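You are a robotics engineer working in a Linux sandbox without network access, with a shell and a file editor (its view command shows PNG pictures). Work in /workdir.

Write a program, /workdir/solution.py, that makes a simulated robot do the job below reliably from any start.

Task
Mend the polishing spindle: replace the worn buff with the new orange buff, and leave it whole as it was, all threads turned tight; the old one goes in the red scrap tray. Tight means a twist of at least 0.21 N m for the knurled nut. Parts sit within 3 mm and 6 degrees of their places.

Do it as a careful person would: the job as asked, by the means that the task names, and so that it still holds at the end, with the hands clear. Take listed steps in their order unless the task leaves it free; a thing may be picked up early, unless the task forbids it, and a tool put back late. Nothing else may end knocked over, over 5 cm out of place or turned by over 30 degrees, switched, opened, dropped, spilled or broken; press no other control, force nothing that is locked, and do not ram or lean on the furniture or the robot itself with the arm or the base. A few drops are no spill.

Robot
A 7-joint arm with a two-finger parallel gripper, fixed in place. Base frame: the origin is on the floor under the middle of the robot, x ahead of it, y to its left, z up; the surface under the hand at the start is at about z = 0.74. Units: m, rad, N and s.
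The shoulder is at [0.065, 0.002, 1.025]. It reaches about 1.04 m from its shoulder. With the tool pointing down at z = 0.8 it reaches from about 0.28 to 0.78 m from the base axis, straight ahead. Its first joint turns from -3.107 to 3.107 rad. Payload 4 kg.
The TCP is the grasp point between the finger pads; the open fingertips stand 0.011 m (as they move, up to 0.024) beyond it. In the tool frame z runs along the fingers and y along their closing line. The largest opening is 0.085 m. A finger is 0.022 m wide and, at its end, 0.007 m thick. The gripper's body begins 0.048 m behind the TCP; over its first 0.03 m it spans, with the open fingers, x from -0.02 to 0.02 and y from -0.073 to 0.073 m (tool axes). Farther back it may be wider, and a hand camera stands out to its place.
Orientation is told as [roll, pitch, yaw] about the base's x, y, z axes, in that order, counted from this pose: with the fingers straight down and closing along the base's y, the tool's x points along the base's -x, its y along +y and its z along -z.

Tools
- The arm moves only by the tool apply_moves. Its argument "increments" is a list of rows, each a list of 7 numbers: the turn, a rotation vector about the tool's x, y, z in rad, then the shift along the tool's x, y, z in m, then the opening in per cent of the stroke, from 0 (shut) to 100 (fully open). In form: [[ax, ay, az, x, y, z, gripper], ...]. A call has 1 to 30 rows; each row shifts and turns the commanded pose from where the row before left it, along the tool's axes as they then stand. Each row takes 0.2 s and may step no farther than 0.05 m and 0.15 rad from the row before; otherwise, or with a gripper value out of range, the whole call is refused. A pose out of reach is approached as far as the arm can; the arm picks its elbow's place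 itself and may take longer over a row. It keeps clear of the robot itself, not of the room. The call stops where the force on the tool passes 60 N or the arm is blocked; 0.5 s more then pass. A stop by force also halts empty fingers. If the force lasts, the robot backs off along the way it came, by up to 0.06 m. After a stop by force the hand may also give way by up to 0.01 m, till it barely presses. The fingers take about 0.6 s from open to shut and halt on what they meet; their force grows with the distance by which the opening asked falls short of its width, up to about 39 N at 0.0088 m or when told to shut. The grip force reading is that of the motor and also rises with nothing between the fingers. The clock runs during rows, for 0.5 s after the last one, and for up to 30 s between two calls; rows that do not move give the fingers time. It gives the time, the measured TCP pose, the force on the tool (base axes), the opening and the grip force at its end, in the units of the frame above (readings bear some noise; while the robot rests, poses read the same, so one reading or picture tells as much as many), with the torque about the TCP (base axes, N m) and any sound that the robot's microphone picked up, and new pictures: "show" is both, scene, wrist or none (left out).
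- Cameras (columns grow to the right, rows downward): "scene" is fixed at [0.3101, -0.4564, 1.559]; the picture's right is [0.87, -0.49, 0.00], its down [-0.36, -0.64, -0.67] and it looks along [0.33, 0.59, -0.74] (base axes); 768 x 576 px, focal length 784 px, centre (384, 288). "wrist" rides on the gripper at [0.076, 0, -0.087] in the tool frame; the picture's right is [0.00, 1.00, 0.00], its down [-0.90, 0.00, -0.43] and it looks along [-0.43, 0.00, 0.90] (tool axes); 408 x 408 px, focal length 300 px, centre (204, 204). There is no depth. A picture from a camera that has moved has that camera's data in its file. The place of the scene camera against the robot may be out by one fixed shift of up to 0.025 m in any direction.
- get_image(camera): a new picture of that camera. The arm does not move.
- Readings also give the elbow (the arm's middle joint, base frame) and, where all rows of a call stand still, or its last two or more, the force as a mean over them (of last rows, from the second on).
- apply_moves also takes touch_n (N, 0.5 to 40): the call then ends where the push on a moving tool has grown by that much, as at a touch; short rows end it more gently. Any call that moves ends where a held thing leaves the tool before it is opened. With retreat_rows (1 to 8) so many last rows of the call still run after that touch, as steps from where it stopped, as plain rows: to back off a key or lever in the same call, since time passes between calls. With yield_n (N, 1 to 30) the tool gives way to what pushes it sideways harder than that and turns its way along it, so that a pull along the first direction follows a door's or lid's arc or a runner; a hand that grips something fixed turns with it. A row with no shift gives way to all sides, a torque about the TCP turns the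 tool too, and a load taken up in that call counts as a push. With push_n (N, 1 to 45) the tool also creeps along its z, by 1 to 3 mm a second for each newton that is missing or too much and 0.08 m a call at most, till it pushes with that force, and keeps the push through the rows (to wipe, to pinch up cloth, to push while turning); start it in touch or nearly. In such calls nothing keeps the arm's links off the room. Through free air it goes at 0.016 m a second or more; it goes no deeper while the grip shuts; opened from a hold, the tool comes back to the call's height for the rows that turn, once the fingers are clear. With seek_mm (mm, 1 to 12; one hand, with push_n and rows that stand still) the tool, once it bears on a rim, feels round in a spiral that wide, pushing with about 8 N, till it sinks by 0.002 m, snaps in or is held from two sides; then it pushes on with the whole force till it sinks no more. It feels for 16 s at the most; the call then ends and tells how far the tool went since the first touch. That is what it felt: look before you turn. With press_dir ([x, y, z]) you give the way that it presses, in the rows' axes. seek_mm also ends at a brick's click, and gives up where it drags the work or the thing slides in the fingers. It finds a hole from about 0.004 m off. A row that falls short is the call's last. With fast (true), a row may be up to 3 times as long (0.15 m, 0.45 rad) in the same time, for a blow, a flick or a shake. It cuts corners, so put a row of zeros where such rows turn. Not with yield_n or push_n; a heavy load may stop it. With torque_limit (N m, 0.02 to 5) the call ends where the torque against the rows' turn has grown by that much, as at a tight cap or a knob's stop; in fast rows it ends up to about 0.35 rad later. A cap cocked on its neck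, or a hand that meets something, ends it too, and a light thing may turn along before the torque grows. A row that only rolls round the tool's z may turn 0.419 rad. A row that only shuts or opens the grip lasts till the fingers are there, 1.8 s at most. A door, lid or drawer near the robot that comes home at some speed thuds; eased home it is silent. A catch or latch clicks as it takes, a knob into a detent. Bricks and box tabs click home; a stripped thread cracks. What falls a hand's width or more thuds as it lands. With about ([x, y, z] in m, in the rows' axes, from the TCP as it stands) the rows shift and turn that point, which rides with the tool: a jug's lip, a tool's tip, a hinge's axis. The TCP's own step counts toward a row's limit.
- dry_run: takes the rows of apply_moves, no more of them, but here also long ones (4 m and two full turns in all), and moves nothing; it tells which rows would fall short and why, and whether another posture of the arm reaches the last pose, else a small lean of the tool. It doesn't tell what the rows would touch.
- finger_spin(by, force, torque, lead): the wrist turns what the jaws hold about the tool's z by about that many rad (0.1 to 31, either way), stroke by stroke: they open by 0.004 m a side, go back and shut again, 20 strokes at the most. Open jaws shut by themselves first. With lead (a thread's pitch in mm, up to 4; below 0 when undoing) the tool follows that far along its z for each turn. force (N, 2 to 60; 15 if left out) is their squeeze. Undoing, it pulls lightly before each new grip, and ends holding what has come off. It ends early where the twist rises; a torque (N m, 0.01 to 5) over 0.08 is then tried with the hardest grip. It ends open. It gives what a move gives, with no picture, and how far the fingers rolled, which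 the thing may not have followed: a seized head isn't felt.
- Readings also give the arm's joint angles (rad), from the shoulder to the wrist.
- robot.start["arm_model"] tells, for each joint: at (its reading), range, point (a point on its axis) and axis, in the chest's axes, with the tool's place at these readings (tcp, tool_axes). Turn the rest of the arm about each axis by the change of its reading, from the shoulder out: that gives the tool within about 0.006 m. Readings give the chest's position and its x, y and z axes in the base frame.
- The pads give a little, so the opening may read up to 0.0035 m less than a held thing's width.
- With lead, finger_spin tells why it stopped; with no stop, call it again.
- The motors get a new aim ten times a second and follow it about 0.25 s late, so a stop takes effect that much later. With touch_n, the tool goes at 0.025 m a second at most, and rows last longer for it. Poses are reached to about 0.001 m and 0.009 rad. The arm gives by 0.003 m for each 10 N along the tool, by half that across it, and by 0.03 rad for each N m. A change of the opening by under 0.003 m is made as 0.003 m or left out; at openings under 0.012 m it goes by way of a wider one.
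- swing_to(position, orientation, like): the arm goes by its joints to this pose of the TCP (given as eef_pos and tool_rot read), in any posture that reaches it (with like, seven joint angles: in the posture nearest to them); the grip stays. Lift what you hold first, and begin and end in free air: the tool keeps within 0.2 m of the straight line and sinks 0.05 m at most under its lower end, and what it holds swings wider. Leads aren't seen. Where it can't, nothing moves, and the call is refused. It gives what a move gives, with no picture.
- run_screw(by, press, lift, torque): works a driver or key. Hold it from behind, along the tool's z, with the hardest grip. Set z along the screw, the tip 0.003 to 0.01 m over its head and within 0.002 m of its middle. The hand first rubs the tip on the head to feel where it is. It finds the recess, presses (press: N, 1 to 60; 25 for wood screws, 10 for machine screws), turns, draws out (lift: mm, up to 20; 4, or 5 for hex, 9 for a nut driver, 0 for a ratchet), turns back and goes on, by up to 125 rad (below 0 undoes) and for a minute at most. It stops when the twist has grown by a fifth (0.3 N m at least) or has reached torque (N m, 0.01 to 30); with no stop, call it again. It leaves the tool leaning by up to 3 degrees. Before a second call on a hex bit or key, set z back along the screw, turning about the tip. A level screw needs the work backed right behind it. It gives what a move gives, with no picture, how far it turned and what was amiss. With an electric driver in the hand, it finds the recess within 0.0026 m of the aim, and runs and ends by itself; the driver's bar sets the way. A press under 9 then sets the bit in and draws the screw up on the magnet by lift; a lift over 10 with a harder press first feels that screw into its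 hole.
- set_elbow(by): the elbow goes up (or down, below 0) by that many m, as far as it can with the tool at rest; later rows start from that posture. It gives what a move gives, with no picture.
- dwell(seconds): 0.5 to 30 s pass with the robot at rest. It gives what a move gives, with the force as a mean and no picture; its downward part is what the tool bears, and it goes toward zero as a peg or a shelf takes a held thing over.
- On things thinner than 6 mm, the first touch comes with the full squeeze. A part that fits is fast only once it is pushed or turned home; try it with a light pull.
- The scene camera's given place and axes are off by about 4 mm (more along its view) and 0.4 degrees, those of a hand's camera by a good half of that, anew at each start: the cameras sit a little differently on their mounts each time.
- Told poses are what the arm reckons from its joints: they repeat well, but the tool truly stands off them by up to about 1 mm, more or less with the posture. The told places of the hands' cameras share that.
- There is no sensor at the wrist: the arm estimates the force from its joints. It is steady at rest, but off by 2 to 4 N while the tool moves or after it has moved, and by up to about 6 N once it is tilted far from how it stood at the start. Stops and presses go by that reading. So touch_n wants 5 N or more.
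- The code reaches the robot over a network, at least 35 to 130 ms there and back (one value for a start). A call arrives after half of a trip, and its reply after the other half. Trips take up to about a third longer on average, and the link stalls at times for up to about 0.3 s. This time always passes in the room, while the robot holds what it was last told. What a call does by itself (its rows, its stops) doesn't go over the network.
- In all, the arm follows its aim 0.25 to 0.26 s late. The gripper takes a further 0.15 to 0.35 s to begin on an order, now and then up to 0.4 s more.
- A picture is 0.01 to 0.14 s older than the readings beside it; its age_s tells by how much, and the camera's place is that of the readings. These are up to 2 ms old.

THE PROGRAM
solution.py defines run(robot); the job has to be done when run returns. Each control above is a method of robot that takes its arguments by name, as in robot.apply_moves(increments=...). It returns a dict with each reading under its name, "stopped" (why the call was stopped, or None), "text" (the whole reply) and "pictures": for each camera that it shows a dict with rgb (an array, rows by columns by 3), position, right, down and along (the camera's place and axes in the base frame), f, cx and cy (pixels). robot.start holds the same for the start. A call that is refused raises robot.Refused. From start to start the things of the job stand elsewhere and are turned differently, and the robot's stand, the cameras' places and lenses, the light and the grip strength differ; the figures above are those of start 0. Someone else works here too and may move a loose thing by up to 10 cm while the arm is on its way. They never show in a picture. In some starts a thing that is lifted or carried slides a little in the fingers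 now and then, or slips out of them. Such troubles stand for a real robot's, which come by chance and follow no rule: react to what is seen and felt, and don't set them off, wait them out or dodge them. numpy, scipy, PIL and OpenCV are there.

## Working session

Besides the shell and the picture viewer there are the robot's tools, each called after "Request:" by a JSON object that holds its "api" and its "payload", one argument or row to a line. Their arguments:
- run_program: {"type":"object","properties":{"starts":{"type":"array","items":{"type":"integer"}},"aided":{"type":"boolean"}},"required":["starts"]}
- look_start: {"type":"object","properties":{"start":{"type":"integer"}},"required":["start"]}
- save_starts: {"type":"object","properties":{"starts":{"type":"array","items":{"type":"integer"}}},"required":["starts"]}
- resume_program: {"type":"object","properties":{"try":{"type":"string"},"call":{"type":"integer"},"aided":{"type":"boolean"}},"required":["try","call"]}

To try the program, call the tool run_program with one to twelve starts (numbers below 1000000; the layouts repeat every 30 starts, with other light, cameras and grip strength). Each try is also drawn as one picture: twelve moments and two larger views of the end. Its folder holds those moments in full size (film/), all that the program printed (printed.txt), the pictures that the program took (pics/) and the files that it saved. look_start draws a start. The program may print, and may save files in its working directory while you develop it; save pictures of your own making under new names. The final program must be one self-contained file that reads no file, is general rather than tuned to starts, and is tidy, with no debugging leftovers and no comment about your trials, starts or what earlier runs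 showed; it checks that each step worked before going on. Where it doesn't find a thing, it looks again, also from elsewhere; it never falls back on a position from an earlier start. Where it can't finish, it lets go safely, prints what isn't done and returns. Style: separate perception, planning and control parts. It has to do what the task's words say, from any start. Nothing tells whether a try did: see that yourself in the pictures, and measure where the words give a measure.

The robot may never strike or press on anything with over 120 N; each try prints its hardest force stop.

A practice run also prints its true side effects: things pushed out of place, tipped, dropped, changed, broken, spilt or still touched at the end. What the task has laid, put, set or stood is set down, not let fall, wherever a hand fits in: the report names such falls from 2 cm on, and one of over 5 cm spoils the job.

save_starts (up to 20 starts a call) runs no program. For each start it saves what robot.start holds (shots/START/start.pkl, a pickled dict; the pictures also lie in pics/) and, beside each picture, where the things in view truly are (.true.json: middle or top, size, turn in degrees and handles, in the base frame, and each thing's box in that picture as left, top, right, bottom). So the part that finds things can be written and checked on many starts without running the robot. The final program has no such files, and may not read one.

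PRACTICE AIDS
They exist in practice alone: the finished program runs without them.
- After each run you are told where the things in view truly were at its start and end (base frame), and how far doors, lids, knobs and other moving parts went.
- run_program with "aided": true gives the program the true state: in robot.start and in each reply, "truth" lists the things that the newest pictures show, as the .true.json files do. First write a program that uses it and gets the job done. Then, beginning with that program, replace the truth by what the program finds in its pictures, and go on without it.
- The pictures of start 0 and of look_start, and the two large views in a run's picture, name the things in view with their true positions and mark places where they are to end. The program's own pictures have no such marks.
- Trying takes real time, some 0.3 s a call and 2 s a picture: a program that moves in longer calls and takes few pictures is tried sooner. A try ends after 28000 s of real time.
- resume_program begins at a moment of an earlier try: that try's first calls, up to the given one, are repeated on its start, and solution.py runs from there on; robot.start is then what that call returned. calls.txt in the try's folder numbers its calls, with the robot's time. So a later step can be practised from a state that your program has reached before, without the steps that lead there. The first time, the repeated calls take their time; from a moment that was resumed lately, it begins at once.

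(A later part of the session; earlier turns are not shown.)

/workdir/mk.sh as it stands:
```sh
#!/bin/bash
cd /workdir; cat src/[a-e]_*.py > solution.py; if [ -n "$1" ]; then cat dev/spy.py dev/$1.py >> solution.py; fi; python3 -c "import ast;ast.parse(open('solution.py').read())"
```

```bash
cd /workdir; cat src/e_job.py
```

```text
# ------------------------------------------------------------------ the steps of the job

UPRIGHT = 0.0
SWING = 2.0             # the hand turns this far to either side of the bearing to undo the nut
TWIST = 0.36            # N m asked of the nut: 0.21, and room for the error of the reading
TIPPED = 1.0            # a part that the upright hand took falls over when laid down at this lean
FAR_FORWARD, FAR_BACK = 1.1, -0.9
CARRY_STEP = 0.025
DEEPER = 0.007          # on the rod the fingers reach below a buff, so that it may slide a little
SURVEYS = ((0.5, 1.16, 0.55), (0.6, 1.08, 0.6), (0.42, 1.1, 0.3))    # radius, height, lean
TRIES = 9


class Job:
    def __init__(self, robot):
        self.arm = Arm(robot)
        self.eye = Eye(self.arm)
        self.bench = None
        self.spindle = self.tray = None
        self.axis = {}      # the rod's xy as the arm reckons it, for LEFT, UPRIGHT and RIGHT
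        self.places = {}    # where each loose part was last known to lie
        self.gripped = None  # the part that the fingers last closed on

    def steps(self):
        """The job in its order, as (description, action)."""
        def each(verb, action, parts):
            return [(f'{verb} the {part.name}', partial(action, part)) for part in parts]

        return [('find the spindle, the tray and the new buff', self.find_job),
                ('measure the spindle', self.find_axis),
                *each('take off', self.take_off, [CAP, NUT, *STACK, WORN_BUFF]),
                ('put the worn buff in the tray', self.see_to_scrap),
                *each('put on', self.put_on, [NEW_BUFF, *STACK[::-1], NUT]),
                ('tighten the nut', self.tighten_nut),
                *each('put on', self.put_on, [CAP]),
                ('check that the worn buff is still in the tray', self.see_to_scrap)]

    def travel(self, goal, axes, step=0.04):
        for position, tool in route(self.arm.position, self.arm.aim_axes, goal, axes):
            self.arm.move(position, tool, step)

    def rod_axes(self, side):
        return hand_axes(bearing(self.spindle) + side, LEAN)

    def let_go(self, part):
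        self.arm.grip(part.open)
        self.arm.move(point(self.arm.position, max(self.arm.position[2], CRUISE)), step=0.02)

    # ---- finding things

    def take_posture(self):
        """Bring the joints to the posture from which all the work is in reach."""
        if not any(self.arm.swing(point(radius * heading(angle), 1.08), hand_axes(angle, 0.2))
                   for radius, angle in ((0.6, 0.0), (0.56, 0.4), (0.56, -0.4))):
            raise Trouble('the arm finds no way to its working posture')

    def survey(self, radius, height, lean):
        """Pictures of the whole bench from above."""
        self.arm.push(point(self.arm.position, max(self.arm.position[2], CRUISE + 0.08)), step=0.03)
        views = [self.eye.look() for angle in (0.4, 0.0, -0.4)
                 if self.arm.swing(point(radius * heading(angle), height), hand_axes(angle, lean))]
        self.take_posture()
        return views

    def find_job(self):
        self.arm.grip(STROKE)
        views = []
        for station in SURVEYS:
            views += self.survey(*station)
            self.spindle = find_plate(views)
            self.tray = find_tray(views)
            buffs = [found for view in views for found in find_discs(view, NEW_BUFF)]
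            if self.spindle is not None and self.tray is not None and buffs:
                self.places[NEW_BUFF] = max(buffs, key=lambda found: found[0])[1]
                self.bench = Bench(views, self.spindle, self.tray)
                return
        raise Trouble('the spindle, the tray or the new buff is not to be seen')

    def sight_cap(self, reach):
        view = self.eye.look()
        xy, _, support = fit_circle(view, self.spindle, CAP.seat + CAP.rim, CAP.radius, reach)
        if support < 0.45:
            raise Trouble('the tip cap is not to be seen on the spindle')
        return view, xy

    def find_axis(self):
        """Sight the cap from all round, for the camera's error and the rod's exact place."""
        z, forward = CAP.seat + CAP.rim, bearing(self.spindle)
        self.travel(point(self.spindle, CRUISE), self.rod_axes(RIGHT))
        view = self.eye.look()
        caps = [xy for _, xy in find_discs(view, CAP, CAP.seat, on_ground=False)]
        if caps:
            self.spindle = min(caps, key=lambda xy: np.linalg.norm(xy - self.spindle))
        sights = {RIGHT: [self.sight_cap(0.005)], UPRIGHT: [], LEFT: []}
        self.spindle = sights[RIGHT][0][1]
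        for turn in (SWING, 0.0, -SWING):
            self.arm.move(point(self.spindle, CRUISE - 0.015), hand_axes(forward + turn, 0.0))
            sights[UPRIGHT].append(self.sight_cap(0.009))
        for back in (0.06, 0.0):
            xy = self.spindle - back * heading(forward + LEFT)
            self.arm.move(point(xy, CRUISE), self.rod_axes(LEFT))
            sights[LEFT].append(self.sight_cap(0.009))
        self.eye.shift, self.axis = camera_error(sights, z)
        self.spindle = self.bench.spindle = self.axis[UPRIGHT]

    def feel_rod(self):
        """Pinch the bare rod from either side, which draws the hand to its very middle.

        The shift shows the camera's sideways error, and with it that of the rod's place.
        """
        arm, opening, across = self.arm, self.arm.opening, self.arm.aim_axes[:, 1]
        position = hold_position(ROD, self.axis[LEFT], ROD.seat, arm.aim_axes)
        shifts = []
        for aside in (-0.0015, 0.0015):
            arm.move(position + aside * across, step=0.02)
            arm.grip(ROD.shut)
            if abs(arm.gap - ROD.width) < 0.003:
                shifts.append((arm.position - position) @ across)
            arm.grip(opening)
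        if len(shifts) == 2:
            self.eye.shift[0] += np.mean(shifts)
            for side in (LEFT, RIGHT):
                self.axis[side] = self.axis[side] + np.mean(shifts) * self.rod_axes(side)[:2, 1]

    def tray_views(self):
        for back in (0.17, 0.24):
            self.travel(*outlook(self.tray, back), CARRY_STEP)
            yield self.eye.look()
        for station in SURVEYS:
            yield from self.survey(*station)

    def sight_tray(self):
        """Find the tray anew; gives the picture that shows it."""
        for view in self.tray_views():
            tray = find_tray([view])
            if tray is not None:
                self.tray = tray
                return view
        raise Trouble('the scrap tray is not to be seen')

    def search(self, part):
        """Places where the part may lie, the likeliest first."""
        if part in self.places:
            yield self.places.pop(part)
        for station in SURVEYS:
            self.arm.opening = STROKE
            views = self.survey(*station)
            self.bench = Bench(views, self.spindle, self.tray)
            taken = [(at, 0.02 if other.colour == part.colour else 0.008)
                     for other, at in self.places.items()]
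            patches = [found for view in views for found in find_discs(view, part, least=0.25)]
            for _, xy in sorted(patches, key=lambda found: -found[0]):
                if self.bench.surrounds(xy) and all(np.linalg.norm(xy - at) > r for at, r in taken):
                    taken.append((xy, 0.02))
                    yield xy

    def locate(self, part):
        """Bring the hand close over a loose part; gives its place and where its top points."""
        for xy in self.search(part):
            axes = self.bench.taking_axes(part, xy)
            if axes is None:
                continue
            self.arm.opening = part.open
            for height in (0.06, 0.03):
                self.travel(hold_position(part, xy, TABLE + height, axes), axes)
                xy, top = examine(self.eye.look(), part, xy)
                if xy is None or (part is CAP and self.red_anyway(xy)):
                    break
            else:
                return xy, top
        raise Trouble(f'the {part.name} is not to be found')

    def red_anyway(self, xy):
        """Whether the spindle's red knob or a corner of the tray could pass for the cap here."""
        return np.linalg.norm(xy - self.spindle) < 0.058 or np.linalg.norm(xy - self.tray) < 0.08

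    def place_in_hand(self, part):
        """Where the held part is now, seen from above; None if it is not held as it was taken."""
        arm = self.arm
        corner = arm.position - hold_position(part, (0, 0), 0.0, arm.axes)
        across = arm.axes[:2, 1]
        squeeze = np.eye(2) - part.soft * (1 - arm.gap / part.width) * np.outer(across, across)
        return measure_part(self.eye.look(), part, corner[:2], corner[2], 0.005, squeeze)

    # ---- parts on the bench

    def close_on(self, part):
        """Grip; tells whether something is held, and opens the fingers again if not."""
        arm = self.arm
        for _ in range(TRIES):
            arm.grip(part.shut)
            # The fingers may bounce on a buff, and would then lose it.
            steady = not part.soft or arm.fingers_rest()
            if steady and arm.holds:
                self.gripped = part
                return True
            arm.grip(part.open)
            if steady:
                break
        return False

    def pick(self, part, xy, axes):
        """Lift a part from the bench; tells whether it sits in the fingers just as planned."""
        arm = self.arm
        position = hold_position(part, xy, TABLE, axes)
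        self.travel(position + 0.02 * UP, axes)
        short = arm.slide(position, 0.01, touch=7)
        if short > 0.01 or not self.close_on(part):
            raise Slipped()
        arm.move(position + 0.04 * UP, step=0.015)
        return short < 0.003 and (part.soft or abs(arm.gap - part.width) < 0.003)

    def take_from_bench(self, part):
        """Find the part and lift it. One that has strayed may lie askew, and is stood anew first."""
        for _ in range(TRIES):
            expected = self.places.get(part)
            xy, top = self.locate(part)
            strayed = expected is None or np.linalg.norm(xy - expected) > 0.015
            across = self.bench.tipping_axes(part, xy, top) if top[2] == 0 else None
            if across is not None:
                self.pick(part, xy, across)
                self.park(part, TIPPED)
            elif self.pick(part, xy, self.arm.aim_axes) and top[2] > 0 and not strayed:
                return
            elif top[2] < 0 or (part is FLANGE and self.arm.gap > FLANGE.width + 0.008):
                self.turn_over(part)
            else:
                self.park(part)
        raise Trouble(f'the {part.name} does not come to stand upright')

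    def turn_over(self, part):
        """Lay a part that is held upside down on its side, by leaning the hand far back.

        The flange would fall back: it is first gripped anew, with the hand leaning far forward.
        """
        xy = self.bench.free_spot(part, (LEAN, FAR_FORWARD, FAR_BACK), spares=(0.11, 0.07))
        azimuth, held = bearing(xy) + LEFT, part
        if part is FLANGE:
            self.set_down(part, xy, LEAN)
            held = replace(part, width=2 * part.radius, hold=0.001)
            self.pick(held, xy + 0.004 * heading(azimuth), hand_axes(azimuth, FAR_FORWARD))
            axes = hand_axes(azimuth, FAR_BACK)
            self.arm.move(hold_position(held, xy, TABLE + 0.04, axes), axes)
        self.set_down(held, xy, FAR_BACK)
        self.places[part] = xy

    def set_down(self, part, xy, lean, floor=TABLE):
        arm, axes = self.arm, self.bench.laying_axes(part, xy, lean)
        position = hold_position(part, xy, floor, axes)
        self.travel(position + 0.03 * UP, axes, CARRY_STEP)
        if not arm.holds:
            raise Slipped()
        arm.slide(position - 0.001 * UP, 0.04, touch=6)
        self.let_go(part)

    def park(self, part, lean=None):
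        """Lay the held part on a free spot, by default with the hand upright or leaning as it is."""
        if lean is None:
            lean = LEAN * (abs(self.arm.axes[2, 0]) > 0.1)
        xy = self.bench.free_spot(part, (lean, LEAN))
        self.set_down(part, xy, lean)
        self.places[part] = xy
        self.bench.mark(xy, part.radius, False)

    def recover(self, part):
        """After a slip, lay down a part that is still held clear of the rod; tells whether it was."""
        arm = self.arm
        offset = arm.position - hold_position(part, self.spindle, ROD_TOP, arm.axes)
        if np.linalg.norm(offset[:2]) > 0.015 or offset[2] > 0:
            arm.grip(max(part.shut - 0.004, 0.0))
            with suppress(Slipped):
                if arm.holds:
                    self.park(part)
                    return True
        self.let_go(part)
        return False

    def scrap(self):
        """Lay the held worn buff in the tray, which is found anew if it has been moved."""
        axes = self.bench.laying_axes(WORN_BUFF, self.tray, LEAN)
        self.travel(hold_position(WORN_BUFF, self.tray, TRAY_RIM + 0.02, axes), axes, CARRY_STEP)
        if not shows_tray(self.eye.look(), self.tray):
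            self.sight_tray()
        self.set_down(WORN_BUFF, self.tray, LEAN, TRAY_FLOOR)

    def see_to_scrap(self):
        """Look whether the worn buff lies in the tray, and fetch it if it does not."""
        for _ in range(TRIES):
            view = self.sight_tray()
            if any(np.linalg.norm(xy - self.tray) < 0.045
                   for _, xy in find_discs(view, WORN_BUFF, TRAY_FLOOR, on_ground=False)):
                return
            try:
                self.take_from_bench(WORN_BUFF)
                self.scrap()
            except Slipped:
                self.recover(WORN_BUFF)
        raise Trouble('the worn buff does not stay in the tray')

    # ---- taking parts off the rod

    def grip_on_rod(self, part, foot):
        """Grip where the part sits on the rod; tells whether it is there."""
        arm, axes = self.arm, self.rod_axes(LEFT)
        arm.opening = part.open
        self.travel(point(hold_position(part, self.axis[LEFT], foot, axes), CRUISE), axes)
        if part.soft:
            self.feel_rod()
        position = hold_position(part, self.axis[LEFT], foot - DEEPER * part.soft, axes)
        if arm.slide(position + 0.018 * UP, 0.08) > 0.003 or arm.slide(position, 0.006) > 0.003:
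            raise Trouble(f'something is in the way of the {part.name} on the rod')
        return self.close_on(part)

    def lift_off_rod(self, part):
        arm = self.arm
        clear = hold_position(part, self.axis[LEFT], ROD_TOP + 0.008, arm.aim_axes)
        if part is CAP:
            arm.move(clear + 0.005 * UP, step=0.002)
        elif arm.slide(clear, touch=20) > 0.003:
            raise Slipped()
        arm.move(point(arm.position, CRUISE), step=CARRY_STEP)
        if not arm.holds:
            raise Slipped()

    def straddle_nut(self, foot):
        """Bring the open fingers of the upright hand to the nut's sides."""
        arm = self.arm
        axes = hand_axes(bearing(arm.aim_axes[:2, 0]), 0.0)
        position = hold_position(NUT, self.axis[UPRIGHT], foot - 0.001, axes)
        for _ in range(3):
            arm.move(position, axes, 0.02)
            if np.linalg.norm(arm.position - position) < 0.001:
                break

    def unscrew_nut(self, foot):
        """Turn the nut under a light pull until it lifts; tells whether it was there."""
        arm = self.arm
        arm.opening = NUT.open
        self.travel(point(self.spindle, CRUISE), hand_axes(bearing(self.spindle) - SWING, 0.0))
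        for stroke in range(16):
            self.straddle_nut(foot)
            if not self.close_on(NUT):
                return False
            start = arm.position
            arm.push(arm.aim + (0.0045 if stroke else 0.001) * UP)
            arm.roll(2 * SWING)
            if arm.holds and arm.position[2] - start[2] > 0.0032:
                arm.move(point(arm.position, CRUISE), step=0.005)
                arm.unwind()
                return True
            arm.grip(NUT.open)
            arm.unwind(-SWING)
            foot = min(foot + PITCH * SWING / np.pi, NUT.seat + THREAD)
        raise Trouble('the nut does not come off')

    def take_off(self, part):
        """Take a part off the spindle and lay it down, fetching it if it falls on the way."""
        for attempt in range(TRIES):
            try:
                if part is NUT:
                    there = self.unscrew_nut(NUT.seat + THREAD * (attempt > 0))
                elif there := self.grip_on_rod(part, part.seat):
                    self.lift_off_rod(part)
                if not there and attempt == 0:
                    raise Trouble(f'the {part.name} is not on the spindle')
                if part is not WORN_BUFF:
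                    if not there:
                        self.take_from_bench(part)
                    self.park(part)
                elif there:
                    self.scrap()
                return
            except Slipped:
                if self.recover(part):
                    return
        raise Trouble(f'the {part.name} keeps slipping back')

    # ---- putting parts on the rod

    def thread_on(self, part, rest):
        """Thread the held part on the rod and carry it down until its foot is at rest."""
        arm = self.arm
        side = LEFT if side_of(arm.position, arm.axes) < 0 else RIGHT
        axes = self.rod_axes(side)
        tip = hold_position(part, self.axis[side], ROD_TOP, axes)
        depth = min(ROD_TOP - rest, 0.014)
        self.travel(tip + 0.02 * UP, axes, CARRY_STEP)
        for miss in ((0, 0), (0, 0), (1, 0), (-1, 0), (0, 1), (0, -1), (0, 0)):
            xy = self.place_in_hand(part)
            if xy is None:
                raise Slipped()
            over = point(arm.position[:2] + self.axis[side] + 0.001 * np.array(miss) - xy, tip[2])
            arm.move(over + 0.014 * UP)
            arm.slide(over + 0.002 * UP, 0.006)
            entered = arm.slide(over - depth * UP, 0.008, touch=7) < depth - 0.003
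            # A buff that meets the rod's end is not felt: it is pushed up in the fingers.
            if entered and (not part.soft or self.place_in_hand(part) is not None):
                short = arm.slide(over + (rest - ROD_TOP - 0.001) * UP)
                if not arm.holds:
                    break
                if short < 0.004:
                    return
            arm.slide(over + 0.02 * UP, touch=20)
        raise Slipped()

    def press_cap_home(self):
        arm = self.arm
        for depth in (0.010, 0.016, 0.020):
            arm.push(point(arm.aim, arm.position[2] - depth))
            snapped, seated = arm.heard('snap'), arm.position[2]
            arm.push(point(arm.aim, seated + 0.003 * (not snapped)))
            if not arm.holds:
                raise Slipped()
            if snapped or arm.position[2] - seated < 0.0012:
                return
        raise Trouble('the tip cap does not snap on')

    def put_on(self, part):
        """Put a part on the rod. Unless it is then seen there, it is felt for, and else fetched."""
        rest = part.seat + THREAD * (part is NUT)
        for attempt in range(TRIES):
            try:
                felt = attempt and part not in self.places and self.grip_on_rod(part, rest)
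                if not felt:
                    self.take_from_bench(part)
                    self.thread_on(part, rest)
                if part is CAP:
                    self.press_cap_home()
                self.let_go(part)
                if felt or measure_part(self.eye.look(), part, self.spindle, rest) is not None:
                    return
            except Slipped:
                self.recover(part)
        raise Trouble(f'the {part.name} does not go on the rod')

    def tighten_nut(self):
        """Run the nut down the whole thread, until the twist has been reached twice."""
        arm, full = self.arm, 2 * np.pi * THREAD / PITCH
        self.travel(point(self.spindle, CRUISE), hand_axes(bearing(self.spindle), 0.0))
        turned, stops = 0.0, 0
        for _ in range(12):
            self.straddle_nut(NUT.seat + THREAD * max(1 - turned / full, 0))
            if turned < full:
                angle, stopped = arm.spin(min(full + 2 - turned, 31), 15, TWIST)
            else:
                angle, stopped = arm.spin(np.pi, 40, TWIST)
            turned += angle
            stops += stopped and turned > 0.95 * full
            if stops == 2:
                break
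        self.let_go(NUT)
        arm.unwind()
        if not stops:
            raise Trouble('the nut does not come down tight')

    # ---- ending

    def clear_hands(self):
        """Lay down a part that is still held, and take the open hand up and out of the way."""
        arm = self.arm
        with suppress(Trouble, Slipped, arm.robot.Refused):
            if arm.holds and self.gripped:
                self.park(self.gripped)
        with suppress(Trouble, Slipped, arm.robot.Refused):
            arm.grip(STROKE)
            arm.move(point(arm.position, max(arm.position[2], CRUISE + 0.05)))


def run(robot):
    job = Job(robot)
    steps = job.steps()
    try:
        while steps:
            steps[0][1]()
            steps.pop(0)
    except (Trouble, Slipped, robot.Refused) as trouble:
        print(f'Stopped: {trouble}. Not done:', '; '.join(name for name, _ in steps))
    job.clear_hands()
```

```bash
cd /workdir; ./mk.sh t1; cat dev/t1.py; cat dev/sum.py; cat dev/f.sh; ls runs | tail -5
```

```text
_run = run
def run(robot):
    spy = Spy(robot)
    try: _run(spy)
    finally: spy.save()
import sys,re,glob
for d in sorted(glob.glob(f'/workdir/runs/{sys.argv[1]}_start*'),key=lambda d:int(d.split('start')[1])):
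    t=open(d+'/trace.txt').read(); c=lambda k:len(re.findall(k,t))
    spins=re.findall(r'fingers rolled: (\S+) \| strokes: \d+( \| stopped)?',t)
    print(d.split('_')[1],'LEFT',c('LEFT'),'hand',c('>> place_in_hand'),'rod',c('>> grip_on_rod'),'bench',c('>> take_from_bench'),'look',c('>> look_for'),'map',c('>> map_bench'),'recover',re.findall(r'>> recover (.*)',t),'tray',c('>> sight_tray'),re.findall(r'heard: (\w+)',t),'spin',' '.join('%.1f%s'%(float(a),'!'*bool(b)) for a,b in spins), 'OOR'*c('out of reach'))
sed 's/apply //; s/ Tz[-0-9.]*//; s/stopped in row//; s/{.touch_n.: /T/' | cut -c1-150
046_start37
046_start38
046_start39
046_start40
046_start41
```

Request:
{"api": "run_program", "payload": {
  "starts": [33,42,43,44,45,46,47,48,49,50,51,52]
}}

```text
start 33: the program ran to its end; ended at 905 s after 499 calls; force stops 0; side effects: none; picture: runs/047_start33/film.png
truly, at the start (base frame, m): new orange buff middle [0.544, -0.196, 0.748], turned -91.0 degrees; yellow buff middle [0.645, -0.04, 0.83], turned -90.0 degrees; white buff middle [0.645, -0.04, 0.86], turned -90.0 degrees; steel flange middle [0.645, -0.04, 0.874], turned -90.0 degrees; knurled nut middle [0.645, -0.04, 0.887], turned -90.0 degrees; red tip cap middle [0.645, -0.04, 0.905], turned -90.0 degrees; worn buff middle [0.645, -0.04, 0.8], turned -90.0 degrees; red scrap tray top [0.705, 0.18, 0.744], turned -90.0 degrees
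truly, at the end (base frame, m): new orange buff middle [0.645, -0.04, 0.8], turned -82.0 degrees; yellow buff middle [0.645, -0.04, 0.83], turned -88.0 degrees; black spacer middle [0.645, -0.04, 0.845], turned -90.0 degrees; white buff middle [0.645, -0.04, 0.86], turned -88.0 degrees; steel flange middle [0.645, -0.04, 0.874], turned -91.0 degrees; knurled nut middle [0.645, -0.04, 0.887], turned 132.0 degrees; red tip cap middle [0.645, -0.04, 0.905], turned -89.0 degrees; worn buff middle [0.703, 0.183, 0.752], turned -69.0 degrees; red scrap tray top [0.705, 0.18, 0.744], turned -90.0 degrees; scrap tray middle [0.705, 0.18, 0.754], turned -90.0 degrees; orange bung middle [0.825, 0.585, 0.756], turned -90.0 degrees

start 42: the program ran to its end; ended at 921 s after 512 calls; force stops 0; side effects: none; picture: runs/047_start42/film.png
truly, at the start (base frame, m): new orange buff middle [0.814, -0.141, 0.748], turned 36.0 degrees; yellow buff middle [0.695, -0.04, 0.83], turned -90.0 degrees; white buff middle [0.695, -0.04, 0.86], turned -90.0 degrees; steel flange middle [0.695, -0.04, 0.874], turned -90.0 degrees; knurled nut middle [0.695, -0.04, 0.887], turned -90.0 degrees; red tip cap middle [0.695, -0.04, 0.905], turned -90.0 degrees; worn buff middle [0.695, -0.04, 0.8], turned -90.0 degrees; red scrap tray top [0.755, 0.18, 0.744], turned -90.0 degrees
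truly, at the end (base frame, m): new orange buff middle [0.695, -0.04, 0.8], turned 81.0 degrees; yellow buff middle [0.695, -0.04, 0.83], turned -87.0 degrees; black spacer middle [0.695, -0.04, 0.845], turned -89.0 degrees; white buff middle [0.695, -0.04, 0.86], turned -88.0 degrees; steel flange middle [0.695, -0.04, 0.874], turned -89.0 degrees; knurled nut middle [0.695, -0.04, 0.887], turned 150.0 degrees; red tip cap middle [0.695, -0.04, 0.905], turned -88.0 degrees; worn buff middle [0.754, 0.183, 0.752], turned -70.0 degrees; red scrap tray top [0.755, 0.18, 0.744], turned -90.0 degrees; scrap tray middle [0.755, 0.18, 0.754], turned -90.0 degrees

start 43: the program ran to its end; ended at 896 s after 496 calls; force stops 0; side effects: none; picture: runs/047_start43/film.png
truly, at the start (base frame, m): new orange buff middle [0.664, -0.228, 0.748], turned 122.0 degrees; yellow buff middle [0.695, 0.01, 0.83], turned -90.0 degrees; white buff middle [0.695, 0.01, 0.86], turned -90.0 degrees; steel flange middle [0.695, 0.01, 0.874], turned -90.0 degrees; knurled nut middle [0.695, 0.01, 0.887], turned -90.0 degrees; red tip cap middle [0.695, 0.01, 0.905], turned -90.0 degrees; worn buff middle [0.695, 0.01, 0.8], turned -90.0 degrees; red scrap tray top [0.755, 0.23, 0.744], turned -90.0 degrees
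truly, at the end (base frame, m): new orange buff middle [0.695, 0.01, 0.8], turned 128.0 degrees; yellow buff middle [0.695, 0.01, 0.83], turned -89.0 degrees; white buff middle [0.695, 0.01, 0.86], turned -88.0 degrees; steel flange middle [0.695, 0.01, 0.874], turned -89.0 degrees; knurled nut middle [0.695, 0.01, 0.887], turned 152.0 degrees; red tip cap middle [0.695, 0.01, 0.905], turned -88.0 degrees; worn buff middle [0.753, 0.233, 0.752], turned -58.0 degrees; red scrap tray top [0.755, 0.23, 0.744], turned -90.0 degrees; scrap tray middle [0.755, 0.23, 0.754], turned -90.0 degrees

start 44: the program ran to its end; ended at 1094 s after 595 calls; force stops 0; side effects: none; picture: runs/047_start44/film.png
truly, at the start (base frame, m): new orange buff middle [0.74, -0.1, 0.748], turned -12.0 degrees; yellow buff middle [0.645, 0.06, 0.83], turned -90.0 degrees; white buff middle [0.645, 0.06, 0.86], turned -90.0 degrees; steel flange middle [0.645, 0.06, 0.874], turned -90.0 degrees; knurled nut middle [0.645, 0.06, 0.887], turned -90.0 degrees; red tip cap middle [0.645, 0.06, 0.905], turned -90.0 degrees; worn buff middle [0.645, 0.06, 0.8], turned -90.0 degrees; red scrap tray top [0.705, 0.28, 0.744], turned -90.0 degrees
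truly, at the end (base frame, m): new orange buff middle [0.645, 0.06, 0.8], turned -1.0 degrees; yellow buff middle [0.645, 0.06, 0.83], turned -83.0 degrees; white buff middle [0.645, 0.06, 0.86], turned -85.0 degrees; steel flange middle [0.645, 0.06, 0.874], turned -89.0 degrees; knurled nut middle [0.645, 0.06, 0.887], turned 142.0 degrees; red tip cap middle [0.645, 0.06, 0.905], turned -84.0 degrees; worn buff middle [0.705, 0.286, 0.752], turned -71.0 degrees; red scrap tray top [0.705, 0.28, 0.744], turned -90.0 degrees; scrap tray middle [0.705, 0.28, 0.754], turned -90.0 degrees

start 45: the program ran to its end; ended at 1103 s after 582 calls; force stops 1, the hardest at 60 N; side effects: none; picture: runs/047_start45/film.png
truly, at the start (base frame, m): new orange buff middle [0.809, -0.203, 0.748], turned -109.0 degrees; yellow buff middle [0.695, -0.04, 0.83], turned -90.0 degrees; white buff middle [0.695, -0.04, 0.86], turned -90.0 degrees; steel flange middle [0.695, -0.04, 0.874], turned -90.0 degrees; knurled nut middle [0.695, -0.04, 0.887], turned -90.0 degrees; red tip cap middle [0.695, -0.04, 0.905], turned -90.0 degrees; worn buff middle [0.695, -0.04, 0.8], turned -90.0 degrees; red scrap tray top [0.755, 0.18, 0.744], turned -90.0 degrees
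truly, at the end (base frame, m): new orange buff middle [0.695, -0.04, 0.8], turned -70.0 degrees; yellow buff middle [0.695, -0.04, 0.83], turned -92.0 degrees; white buff middle [0.695, -0.04, 0.859], turned -98.0 degrees; steel flange middle [0.695, -0.04, 0.874], turned -100.0 degrees; knurled nut middle [0.695, -0.04, 0.886], turned 80.0 degrees; red tip cap middle [0.589, 0.079, 0.749], turned -79.0 degrees; worn buff middle [0.752, 0.177, 0.752], turned -73.0 degrees; red scrap tray top [0.755, 0.18, 0.744], turned -90.0 degrees; scrap tray middle [0.755, 0.18, 0.754], turned -90.0 degrees; leaflet middle [1.003, -0.021, 0.873], turned -86.0 degrees
Stopped: the arm was stopped: stopped in row 1: the force on the tool passed its limit at 60 N (the readings are from after the stop); the commanded pose is now the measured one. Not done: tighten the nut; put on the tip cap; check that the worn buff is still in the tray

start 46: the program ran to its end; ended at 370 s after 222 calls; force stops 0; side effects: none; picture: runs/047_start46/film.png
truly, at the start (base frame, m): new orange buff middle [0.693, -0.056, 0.748], turned -17.0 degrees; yellow buff middle [0.545, 0.11, 0.83], turned -90.0 degrees; white buff middle [0.545, 0.11, 0.86], turned -90.0 degrees; steel flange middle [0.545, 0.11, 0.874], turned -90.0 degrees; knurled nut middle [0.545, 0.11, 0.887], turned -90.0 degrees; red tip cap middle [0.545, 0.11, 0.905], turned -90.0 degrees; worn buff middle [0.545, 0.11, 0.8], turned -90.0 degrees; red scrap tray top [0.605, 0.33, 0.744], turned -90.0 degrees
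truly, at the end (base frame, m): new orange buff middle [0.693, -0.056, 0.748], turned -17.0 degrees; yellow buff middle [0.545, 0.11, 0.83], turned -89.0 degrees; black spacer middle [0.406, 0.095, 0.747], turned -89.0 degrees; white buff middle [0.453, 0.311, 0.748], turned -66.0 degrees; steel flange middle [0.396, 0.175, 0.746], turned -77.0 degrees; knurled nut middle [0.38, 0.263, 0.746], turned -112.0 degrees; red tip cap middle [0.445, 0.231, 0.749], turned -74.0 degrees; worn buff middle [0.545, 0.11, 0.8], turned -90.0 degrees; scrap tray middle [0.605, 0.33, 0.754], turned -90.0 degrees; leaflet middle [0.871, 0.133, 0.873], turned -93.0 degrees
Stopped: the yellow buff is not on the spindle. Not done: take off the yellow buff; take off the lower spacer; take off the worn buff; put the worn buff in the tray; put on the new buff; put on the lower spacer; put on the yellow buff; put on the upper spacer; put on the white buff; put on the steel flange; put on the knurled nut; tighten the nut; put on the tip cap; check that the worn buff is still in the tray

start 47: the program ran to its end; ended at 948 s after 495 calls; force stops 0; side effects: none; picture: runs/047_start47/film.png
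truly, at the start (base frame, m): new orange buff middle [0.522, -0.04, 0.748], turned 77.0 degrees; yellow buff middle [0.645, 0.06, 0.83], turned -90.0 degrees; white buff middle [0.645, 0.06, 0.86], turned -90.0 degrees; steel flange middle [0.645, 0.06, 0.874], turned -90.0 degrees; knurled nut middle [0.645, 0.06, 0.887], turned -90.0 degrees; red tip cap middle [0.645, 0.06, 0.905], turned -90.0 degrees; worn buff middle [0.645, 0.06, 0.8], turned -90.0 degrees; red scrap tray top [0.705, 0.28, 0.744], turned -90.0 degrees
truly, at the end (base frame, m): new orange buff middle [0.645, 0.06, 0.8], turned 58.0 degrees; yellow buff middle [0.645, 0.06, 0.83], turned -85.0 degrees; white buff middle [0.645, 0.06, 0.86], turned -90.0 degrees; steel flange middle [0.645, 0.06, 0.874], turned -90.0 degrees; knurled nut middle [0.645, 0.06, 0.887], turned 141.0 degrees; red tip cap middle [0.645, 0.06, 0.905], turned -88.0 degrees; worn buff middle [0.705, 0.279, 0.752], turned -76.0 degrees; red scrap tray top [0.706, 0.281, 0.744], turned -90.0 degrees; scrap tray middle [0.706, 0.281, 0.754], turned -90.0 degrees

start 48: the program ran to its end; ended at 987 s after 534 calls; force stops 0; side effects: none; picture: runs/047_start48/film.png
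truly, at the start (base frame, m): new orange buff middle [0.668, -0.219, 0.748], turned -139.0 degrees; yellow buff middle [0.545, -0.04, 0.83], turned -90.0 degrees; white buff middle [0.545, -0.04, 0.86], turned -90.0 degrees; steel flange middle [0.545, -0.04, 0.874], turned -90.0 degrees; knurled nut middle [0.545, -0.04, 0.887], turned -90.0 degrees; red tip cap middle [0.545, -0.04, 0.905], turned -90.0 degrees; worn buff middle [0.545, -0.04, 0.8], turned -90.0 degrees; red scrap tray top [0.605, 0.18, 0.744], turned -90.0 degrees
truly, at the end (base frame, m): new orange buff middle [0.545, -0.04, 0.8], turned -123.0 degrees; yellow buff middle [0.545, -0.04, 0.83], turned -90.0 degrees; black spacer middle [0.545, -0.04, 0.845], turned -90.0 degrees; white buff middle [0.545, -0.04, 0.86], turned -89.0 degrees; steel flange middle [0.545, -0.04, 0.874], turned -91.0 degrees; knurled nut middle [0.545, -0.04, 0.887], turned 146.0 degrees; red tip cap middle [0.545, -0.04, 0.905], turned -90.0 degrees; worn buff middle [0.609, 0.18, 0.752], turned -68.0 degrees; red scrap tray top [0.605, 0.18, 0.744], turned -90.0 degrees; scrap tray middle [0.605, 0.18, 0.754], turned -90.0 degrees; orange bung middle [0.725, 0.585, 0.756], turned -90.0 degrees

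start 49: the program ran to its end; ended at 901 s after 494 calls; force stops 0; side effects: none; picture: runs/047_start49/film.png
truly, at the start (base frame, m): new orange buff middle [0.442, -0.07, 0.748], turned -79.0 degrees; yellow buff middle [0.595, 0.01, 0.83], turned -90.0 degrees; white buff middle [0.595, 0.01, 0.86], turned -90.0 degrees; steel flange middle [0.595, 0.01, 0.874], turned -90.0 degrees; knurled nut middle [0.595, 0.01, 0.887], turned -90.0 degrees; red tip cap middle [0.595, 0.01, 0.905], turned -90.0 degrees; worn buff middle [0.595, 0.01, 0.8], turned -90.0 degrees; red scrap tray top [0.655, 0.23, 0.744], turned -90.0 degrees
truly, at the end (base frame, m): new orange buff middle [0.595, 0.01, 0.8], turned -70.0 degrees; yellow buff middle [0.595, 0.01, 0.83], turned -87.0 degrees; white buff middle [0.595, 0.01, 0.86], turned -86.0 degrees; steel flange middle [0.595, 0.01, 0.874], turned -89.0 degrees; knurled nut middle [0.595, 0.01, 0.887], turned 141.0 degrees; red tip cap middle [0.595, 0.01, 0.905], turned -88.0 degrees; worn buff middle [0.652, 0.232, 0.752], turned -68.0 degrees; red scrap tray top [0.655, 0.23, 0.744], turned -90.0 degrees; scrap tray middle [0.655, 0.23, 0.754], turned -90.0 degrees

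start 50: the program ran to its end; ended at 891 s after 492 calls; force stops 0; side effects: none; picture: runs/047_start50/film.png
truly, at the start (base frame, m): new orange buff middle [0.614, -0.085, 0.748], turned -40.0 degrees; yellow buff middle [0.545, 0.06, 0.83], turned -90.0 degrees; white buff middle [0.545, 0.06, 0.86], turned -90.0 degrees; steel flange middle [0.545, 0.06, 0.874], turned -90.0 degrees; knurled nut middle [0.545, 0.06, 0.887], turned -90.0 degrees; red tip cap middle [0.545, 0.06, 0.905], turned -90.0 degrees; worn buff middle [0.545, 0.06, 0.8], turned -90.0 degrees; red scrap tray top [0.605, 0.28, 0.744], turned -90.0 degrees
truly, at the end (base frame, m): new orange buff middle [0.545, 0.06, 0.8], turned -27.0 degrees; yellow buff middle [0.545, 0.06, 0.83], turned -86.0 degrees; black spacer middle [0.545, 0.06, 0.845], turned -90.0 degrees; white buff middle [0.545, 0.06, 0.86], turned -90.0 degrees; steel flange middle [0.545, 0.06, 0.874], turned -91.0 degrees; knurled nut middle [0.545, 0.06, 0.887], turned 141.0 degrees; red tip cap middle [0.545, 0.06, 0.905], turned -89.0 degrees; worn buff middle [0.602, 0.281, 0.752], turned -71.0 degrees; red scrap tray top [0.605, 0.28, 0.744], turned -90.0 degrees; scrap tray middle [0.605, 0.28, 0.754], turned -90.0 degrees

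start 51: the program ran to its end; ended at 896 s after 498 calls; force stops 0; side effects: none; picture: runs/047_start51/film.png
truly, at the start (base frame, m): new orange buff middle [0.616, -0.179, 0.748], turned -46.0 degrees; yellow buff middle [0.545, -0.04, 0.83], turned -90.0 degrees; white buff middle [0.545, -0.04, 0.86], turned -90.0 degrees; steel flange middle [0.545, -0.04, 0.874], turned -90.0 degrees; knurled nut middle [0.545, -0.04, 0.887], turned -90.0 degrees; red tip cap middle [0.545, -0.04, 0.905], turned -90.0 degrees; worn buff middle [0.545, -0.04, 0.8], turned -90.0 degrees; red scrap tray top [0.605, 0.18, 0.744], turned -90.0 degrees
truly, at the end (base frame, m): new orange buff middle [0.545, -0.04, 0.8], turned -10.0 degrees; yellow buff middle [0.545, -0.04, 0.83], turned -88.0 degrees; black spacer middle [0.545, -0.04, 0.845], turned -89.0 degrees; white buff middle [0.545, -0.04, 0.86], turned -89.0 degrees; steel flange middle [0.545, -0.04, 0.874], turned -90.0 degrees; knurled nut middle [0.545, -0.04, 0.887], turned 138.0 degrees; red tip cap middle [0.545, -0.04, 0.905], turned -88.0 degrees; worn buff middle [0.609, 0.177, 0.752], turned -68.0 degrees; red scrap tray top [0.605, 0.18, 0.744], turned -90.0 degrees; scrap tray middle [0.605, 0.18, 0.754], turned -90.0 degrees

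start 52: the program ran to its end; ended at 979 s after 540 calls; force stops 0; side effects: none; picture: runs/047_start52/film.png
truly, at the start (base frame, m): new orange buff middle [0.607, -0.166, 0.748], turned -160.0 degrees; yellow buff middle [0.645, 0.01, 0.83], turned -90.0 degrees; white buff middle [0.645, 0.01, 0.86], turned -90.0 degrees; steel flange middle [0.645, 0.01, 0.874], turned -90.0 degrees; knurled nut middle [0.645, 0.01, 0.887], turned -90.0 degrees; red tip cap middle [0.645, 0.01, 0.905], turned -90.0 degrees; worn buff middle [0.645, 0.01, 0.8], turned -90.0 degrees; red scrap tray top [0.705, 0.23, 0.744], turned -90.0 degrees
truly, at the end (base frame, m): new orange buff middle [0.645, 0.01, 0.8], turned 67.0 degrees; yellow buff middle [0.645, 0.01, 0.83], turned -91.0 degrees; black spacer middle [0.645, 0.01, 0.845], turned -90.0 degrees; white buff middle [0.645, 0.01, 0.86], turned -88.0 degrees; steel flange middle [0.645, 0.01, 0.874], turned -90.0 degrees; knurled nut middle [0.645, 0.01, 0.887], turned 148.0 degrees; red tip cap middle [0.645, 0.01, 0.905], turned -89.0 degrees; worn buff middle [0.704, 0.229, 0.752], turned -71.0 degrees; red scrap tray top [0.705, 0.23, 0.744], turned -90.0 degrees; scrap tray middle [0.705, 0.23, 0.754], turned -90.0 degrees; orange bung middle [0.825, 0.635, 0.756], turned -90.0 degrees
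```

```bash
cd /workdir; python3 dev/sum.py 047; grep -n '>>' runs/047_start45/trace.txt | tail -40; tail -70 runs/047_start45/trace.txt | cut -c1-220
```

```text
start33 LEFT 4 hand 11 rod 7 bench 8 look 0 map 0 recover [] tray 2 ['pop', 'snap'] spin 15.9 15.5 8.3 0.4! 0.0! 
start42 LEFT 5 hand 12 rod 7 bench 8 look 0 map 0 recover [] tray 2 ['pop', 'snap'] spin 15.7 15.5 7.4! 0.0! 
start43 LEFT 4 hand 11 rod 7 bench 8 look 0 map 0 recover [] tray 2 ['pop', 'snap'] spin 15.7 15.5 7.4! 0.0! 
start44 LEFT 6 hand 11 rod 7 bench 8 look 0 map 0 recover [] tray 2 ['pop', 'snap'] spin 15.7 12.6 10.8! 0.5! 
start45 LEFT 3 hand 10 rod 8 bench 9 look 0 map 0 recover ['knurled nut', 'upper spacer'] tray 1 ['pop', 'thud'] spin 9.2! 0.4! 2.9! 6.2! 0.0! 3.0! 0.5! 6.7! 
start46 LEFT 15 hand 0 rod 5 bench 0 look 0 map 0 recover [] tray 0 ['pop'] spin  
start47 LEFT 2 hand 11 rod 7 bench 8 look 0 map 0 recover [] tray 2 ['pop', 'snap'] spin 15.9 12.4 10.8! 2.6! 
start48 LEFT 3 hand 11 rod 7 bench 8 look 0 map 0 recover [] tray 2 ['pop', 'snap'] spin 16.2 15.7 6.8! 3.1 0.0! 
start49 LEFT 3 hand 11 rod 7 bench 8 look 0 map 0 recover [] tray 2 ['pop', 'snap'] spin 16.1 12.6 10.4! 1.0! 
start50 LEFT 3 hand 11 rod 7 bench 8 look 0 map 0 recover [] tray 2 ['pop', 'snap'] spin 16.2 12.6 10.3! 0.0! 
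start51 LEFT 4 hand 11 rod 7 bench 8 look 0 map 0 recover [] tray 2 ['pop', 'snap'] spin 16.2 15.7 7.2! 0.0! 
start52 LEFT 7 hand 11 rod 7 bench 8 look 0 map 0 recover [] tray 2 ['pop', 'snap'] spin 15.7 15.7 7.6! 0.0! 
527:>> let_go upper spacer
531:>> grip_on_rod upper spacer 0.838
540:>> take_from_bench upper spacer
541:>> locate upper spacer
546:>> take_posture
556:>> pick upper spacer [0.4759 0.0022] 
563:>> park upper spacer
564:>> set_down upper spacer [0.614 0.206] 0.7
572:>> let_go upper spacer
575:>> locate upper spacer
583:>> pick upper spacer [0.6143 0.2058] 
590:>> thread_on upper spacer 0.838
594:>> place_in_hand upper spacer
609:>> let_go upper spacer
613:>> put_on white buff
614:>> take_from_bench white buff
615:>> locate white buff
624:>> pick white buff [0.5339 0.0155] 
632:>> thread_on white buff 0.852
636:>> place_in_hand white buff
644:>> place_in_hand white buff
652:>> let_go white buff
656:>> put_on steel flange
657:>> take_from_bench steel flange
658:>> locate steel flange
667:>> pick steel flange [0.5569 0.1506] 
674:>> thread_on steel flange 0.868
678:>> place_in_hand steel flange
691:>> let_go steel flange
695:>> put_on knurled nut
696:>> take_from_bench knurled nut
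697:>> locate knurled nut
706:>> pick knurled nut [0.6394 0.1333] 
713:>> thread_on knurled nut 0.89
717:>> place_in_hand knurled nut
726:>> let_go knurled nut
730:>> tighten_nut
767:>> clear_hands
768:>> park knurled nut
769:>> set_down knurled nut [0.622 0.142] 0.0
<< locate (array([0.6394, 0.1333]), array([0., 0., 1.]))
>> pick knurled nut [0.6394 0.1333] 
#524 t785 apply n1  p[0.6366, 0.1394, 0.7869] F[-5.6, 0.9, 2.0] Tz0.31 g46.5/0.1 
#525 t786 apply n3 {'touch_n': 7} p[0.6356, 0.1383, 0.7767] F[-1.5, 1.3, 2.0] Tz0.03 g46.5/0.0 
#526 t787 apply n3 {'touch_n': 7} p[0.6359, 0.1388, 0.767] F[-2.0, 1.1, 2.6] Tz0.11 g46.5/0.1 
#527 t789 apply n1  p[0.6359, 0.1388, 0.7672] F[-2.6, 1.0, 2.4] Tz0.15 g29.7/34.8 
#528 t790 apply n3  p[0.6355, 0.138, 0.807] F[-2.4, 0.1, 0.8] Tz0.14 g29.7/34.4 
<< pick True
>> thread_on knurled nut 0.89
#529 t792 apply n7  p[0.6357, 0.1382, 0.9639] F[-3.0, 0.7, 1.8] Tz0.04 g29.7/35.2 
#530 t794 apply n8  p[0.6938, -0.0354, 0.9636] F[-2.9, 0.9, 1.3] Tz0.24 g29.7/34.5 
#531 t795 apply n1  p[0.694, -0.0349, 0.9498] F[-1.6, -0.2, 1.5] Tz-0.01 g29.7/34.4 
>> place_in_hand knurled nut
   fit r15.0 z0.935 at [ 0.6961 -0.0415] moved [ 0.1 -0.2] r15.41 s0.94
<< place_in_hand [ 0.6961 -0.0415]
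#533 t796 apply n1  p[0.6934, -0.0347, 0.9429] F[-3.8, 0.2, 1.3] Tz0.25 g29.7/34.0 
#534 t797 apply n2 {'touch_n': 9} p[0.6931, -0.0349, 0.937] F[-1.9, 0.3, 1.6] Tz0.17 g29.7/34.3 
#535 t798 apply n2 {'touch_n': 9} p[0.6935, -0.0349, 0.9307] F[-2.2, -0.7, 1.8] Tz0.27 g29.7/34.8 
#536 t799 apply n3 {'touch_n': 7} p[0.6935, -0.0348, 0.9226] F[-3.5, 0.5, 2.0] Tz0.31 g29.7/34.1 
#537 t800 apply n2 {'touch_n': 7} p[0.6939, -0.0349, 0.9175] F[-3.1, 0.3, 2.8] Tz0.42 g29.7/34.4 
#538 t801 apply n1 {'touch_n': 9} p[0.6931, -0.0351, 0.9154] F[-1.4, 0.3, 0.9] Tz0.23 g29.7/34.3 
>> let_go knurled nut
#539 t802 apply n1  p[0.6932, -0.0349, 0.9158] F[-2.1, 0.7, 1.6] Tz0.19 g45.5/0.0 
#540 t803 apply n3  p[0.693, -0.0351, 0.9643] F[-2.0, 0.0, 1.0] Tz-0.01 g45.5/0.1 
   fit r15.0 z0.902 at [ 0.6951 -0.0408] moved [-0.4 -0.3] r16.13 s0.96
>> tighten_nut
#542 t806 apply n10  p[0.6953, -0.0402, 0.9638] F[-1.6, -0.4, -0.5] Tz-0.06 g45.5/0.0 
#543 t807 apply n3  p[0.6959, -0.0399, 0.9153] F[0.2, 0.4, 0.5] Tz0.01 g45.5/0.0 
#544 t808 apply n1  p[0.695, -0.041, 0.9135] F[0.5, 0.1, 0.5] Tz0.04 g45.5/0.1 
#545 t808 apply n1  p[0.6958, -0.0405, 0.9153] F[0.1, -0.8, 0.7] Tz0.08 g45.5/0.1 
#546 t862 finge n0 {'by': 31, 'force': 15, 'torque': 0.36, 'lead': 1.5} p[0.6956, -0.0397, 0.9173] F[-0.2, -1.7, 3.1] Tz0.10 g9.5/35.2 fingers rolled: 9.25 | strokes: 4 | stopped: the grip shut on nothing
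#547 t864 apply n1  p[0.6959, -0.0398, 0.917] F[-0.4, 1.4, 7.2] Tz-0.02 g9.5/9.1 
#548 t865 apply n1  p[0.6961, -0.0409, 0.9168] F[0.2, 1.0, 10.0] Tz0.00 g19.6/0.1 
#549 t866 apply n1  p[0.6962, -0.0399, 0.9169] F[-1.9, 0.0, 14.3] Tz-0.02 g9.5/15.5 
#550 t878 finge n0 {'by': 30.44911184307751, 'force': 15, 'torque': 0.36, 'lead': 1.5} p[0.6956, -0.0401, 0.9173] F[-0.7, -1.7, 1.7] Tz0.04 g17.1/0.0 fingers rolled: 0.419 | strokes: 2 | stopped: the twist at the wrist r
#551 t879 apply n1  p[0.6956, -0.0402, 0.917] F[0.3, -1.8, 8.0] Tz0.04 g17.1/0.3 
#552 t880 apply n1  p[0.6958, -0.0403, 0.917] F[-0.8, -0.1, 11.4] Tz0.09 g17.1/0.4 
#553 t881 apply n1  p[0.6959, -0.0404, 0.917] F[-2.1, 0.1, 15.0] Tz0.09 g17.1/0.0 
#554 t919 finge n0 {'by': 30.03011184307751, 'force': 15, 'torque': 0.36, 'lead': 1.5} p[0.6961, -0.04, 0.9172] F[0.1, -1.6, 0.7] Tz0.04 g17.1/0.0 fingers rolled: 2.915 | strokes: 5 | stopped: the twist at the wrist rose
#555 t920 apply n1  p[0.6961, -0.0403, 0.917] F[0.1, -1.7, 8.4] Tz0.05 g17.1/0.3 
#556 t921 apply n1  p[0.6962, -0.0404, 0.9171] F[-0.7, -1.4, 12.2] Tz0.05 g17.1/0.2 
#557 t921 apply n1  p[0.696, -0.0404, 0.9171] F[-0.4, -1.1, 15.6] Tz0.04 g17.1/0.1 
#558 t972 finge n0 {'by': 27.11511184307751, 'force': 15, 'torque': 0.36, 'lead': 1.5} p[0.6963, -0.0403, 0.9189] F[1.2, 0.1, -1.3] Tz-0.14 g16.1/0.1 fingers rolled: 6.178 | strokes: 6 | stopped: the twist at the wrist r
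#559 t973 apply n1  p[0.6964, -0.0404, 0.9171] F[-2.0, -0.2, 10.2] Tz-0.15 g16.1/0.0 
#560 t974 apply n1  p[0.6963, -0.0404, 0.9171] F[-1.3, -0.2, 15.0] Tz-0.16 g16.1/0.4 
#561 t974 apply n1  p[0.6965, -0.0406, 0.9171] F[-2.4, -1.3, 21.0] Tz-0.16 g16.1/0.4 
#562 t986 finge n0 {'by': 20.93711184307751, 'force': 15, 'torque': 0.36, 'lead': 1.5} p[0.6969, -0.0407, 0.9173] F[-1.4, -2.0, -0.1] Tz-0.05 g16.1/0.0 fingers rolled: 0.035 | strokes: 2 | stopped: the twist at the wrist
#563 t987 apply n1  p[0.6965, -0.0408, 0.9172] F[-0.3, -0.7, 7.3] Tz-0.07 g16.4/0.3 
#564 t988 apply n1  p[0.6969, -0.0407, 0.9171] F[-2.0, -0.5, 13.5] Tz-0.09 g16.4/0.0 
#565 t988 apply n1  p[0.6967, -0.0406, 0.9171] F[-2.1, -1.4, 18.4] Tz-0.06 g16.4/0.6 
#566 t1015 finge n0 {'by': 20.90211184307751, 'force': 15, 'torque': 0.36, 'lead': 1.5} p[0.6949, -0.0397, 0.9174] F[0.3, -1.3, 1.3] Tz0.03 g17.1/0.1 fingers rolled: 3.019 | strokes: 4 | stopped: the twist at the wrist r
#567 t1016 apply n1  p[0.6954, -0.04, 0.917] F[-2.2, -0.3, 11.8] Tz-0.01 g17.1/0.1 
#568 t1017 apply n1  p[0.6955, -0.04, 0.9169] F[-4.8, 0.1, 17.2] Tz-0.01 g17.1/0.4 
#569 t1017 apply n1  p[0.6955, -0.04, 0.9169] F[-7.1, 0.3, 23.5] Tz-0.02 g17.1/0.3 
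#570 t1031 finge n0 {'by': 17.883111843077508, 'force': 15, 'torque': 0.36, 'lead': 1.5} p[0.6952, -0.04, 0.9173] F[-1.5, -1.1, 2.4] Tz-0.05 g17.1/0.1 fingers rolled: 0.541 | strokes: 2 | stopped: the twist at the wrist 
#571 t1032 apply n1  p[0.6955, -0.04, 0.9169] F[-5.9, -0.9, 12.2] Tz-0.01 g17.1/0.5 
#572 t1033 apply n1  p[0.6955, -0.0401, 0.9169] F[-7.9, 0.0, 18.4] Tz-0.02 g17.1/0.5 
#573 t1034 apply n1  p[0.6955, -0.0402, 0.9168] F[-9.6, 0.1, 23.6] Tz-0.02 g17.5/0.6 
#574 t1091 finge n0 {'by': 17.342111843077507, 'force': 15, 'torque': 0.36, 'lead': 1.5} p[0.6949, -0.0397, 0.9178] F[1.2, 0.0, 1.4] Tz0.02 g16.1/0.1 fingers rolled: 6.667 | strokes: 8 | stopped: the twist at the wrist r
#575 t1092 apply n1  p[0.6958, -0.0406, 0.9165] F[-3.6, -0.3, 13.9] Tz0.00 g16.4/0.3 
#576 t1093 apply n1  p[0.6958, -0.0402, 0.9173] F[-4.5, -0.6, 20.1] Tz0.00 g16.4/0.9 
#577 t1094 apply n1  p[0.6969, -0.0406, 0.9166] F[-0.8, 0.1, 1.7] Tz-0.02 g16.1/0.5 stops so far: 1, the hardest at 60 N | stopped in row 1: the force on the tool passed its limit at 60 N (the readings are from after the
>> clear_hands
>> park knurled nut
>> set_down knurled nut [0.622 0.142] 0.0
#578 t1095 apply n2  p[0.6962, -0.0402, 0.9628] F[-0.6, -0.6, 0.5] Tz-0.08 g16.1/0.0 stops so far: 1, the hardest at 60 N
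#579 t1097 apply n8  p[0.6219, 0.1423, 0.9641] F[-1.1, -0.7, 0.4] Tz-0.02 g16.1/0.0 stops so far: 1, the hardest at 60 N
#580 t1099 apply n7  p[0.6221, 0.1412, 0.795] F[-2.2, -1.4, 0.8] Tz-0.03 g16.1/0.1 stops so far: 1, the hardest at 60 N
#581 t1101 apply n1  p[0.6218, 0.1414, 0.7947] F[-2.3, -1.4, 0.3] Tz-0.03 g85.1/0.2 stops so far: 1, the hardest at 60 N
#582 t1103 apply n6  p[0.6222, 0.1418, 1.0129] F[-0.2, 1.0, 0.9] Tz0.03 g85.1/0.0 stops so far: 1, the hardest at 60 N
```

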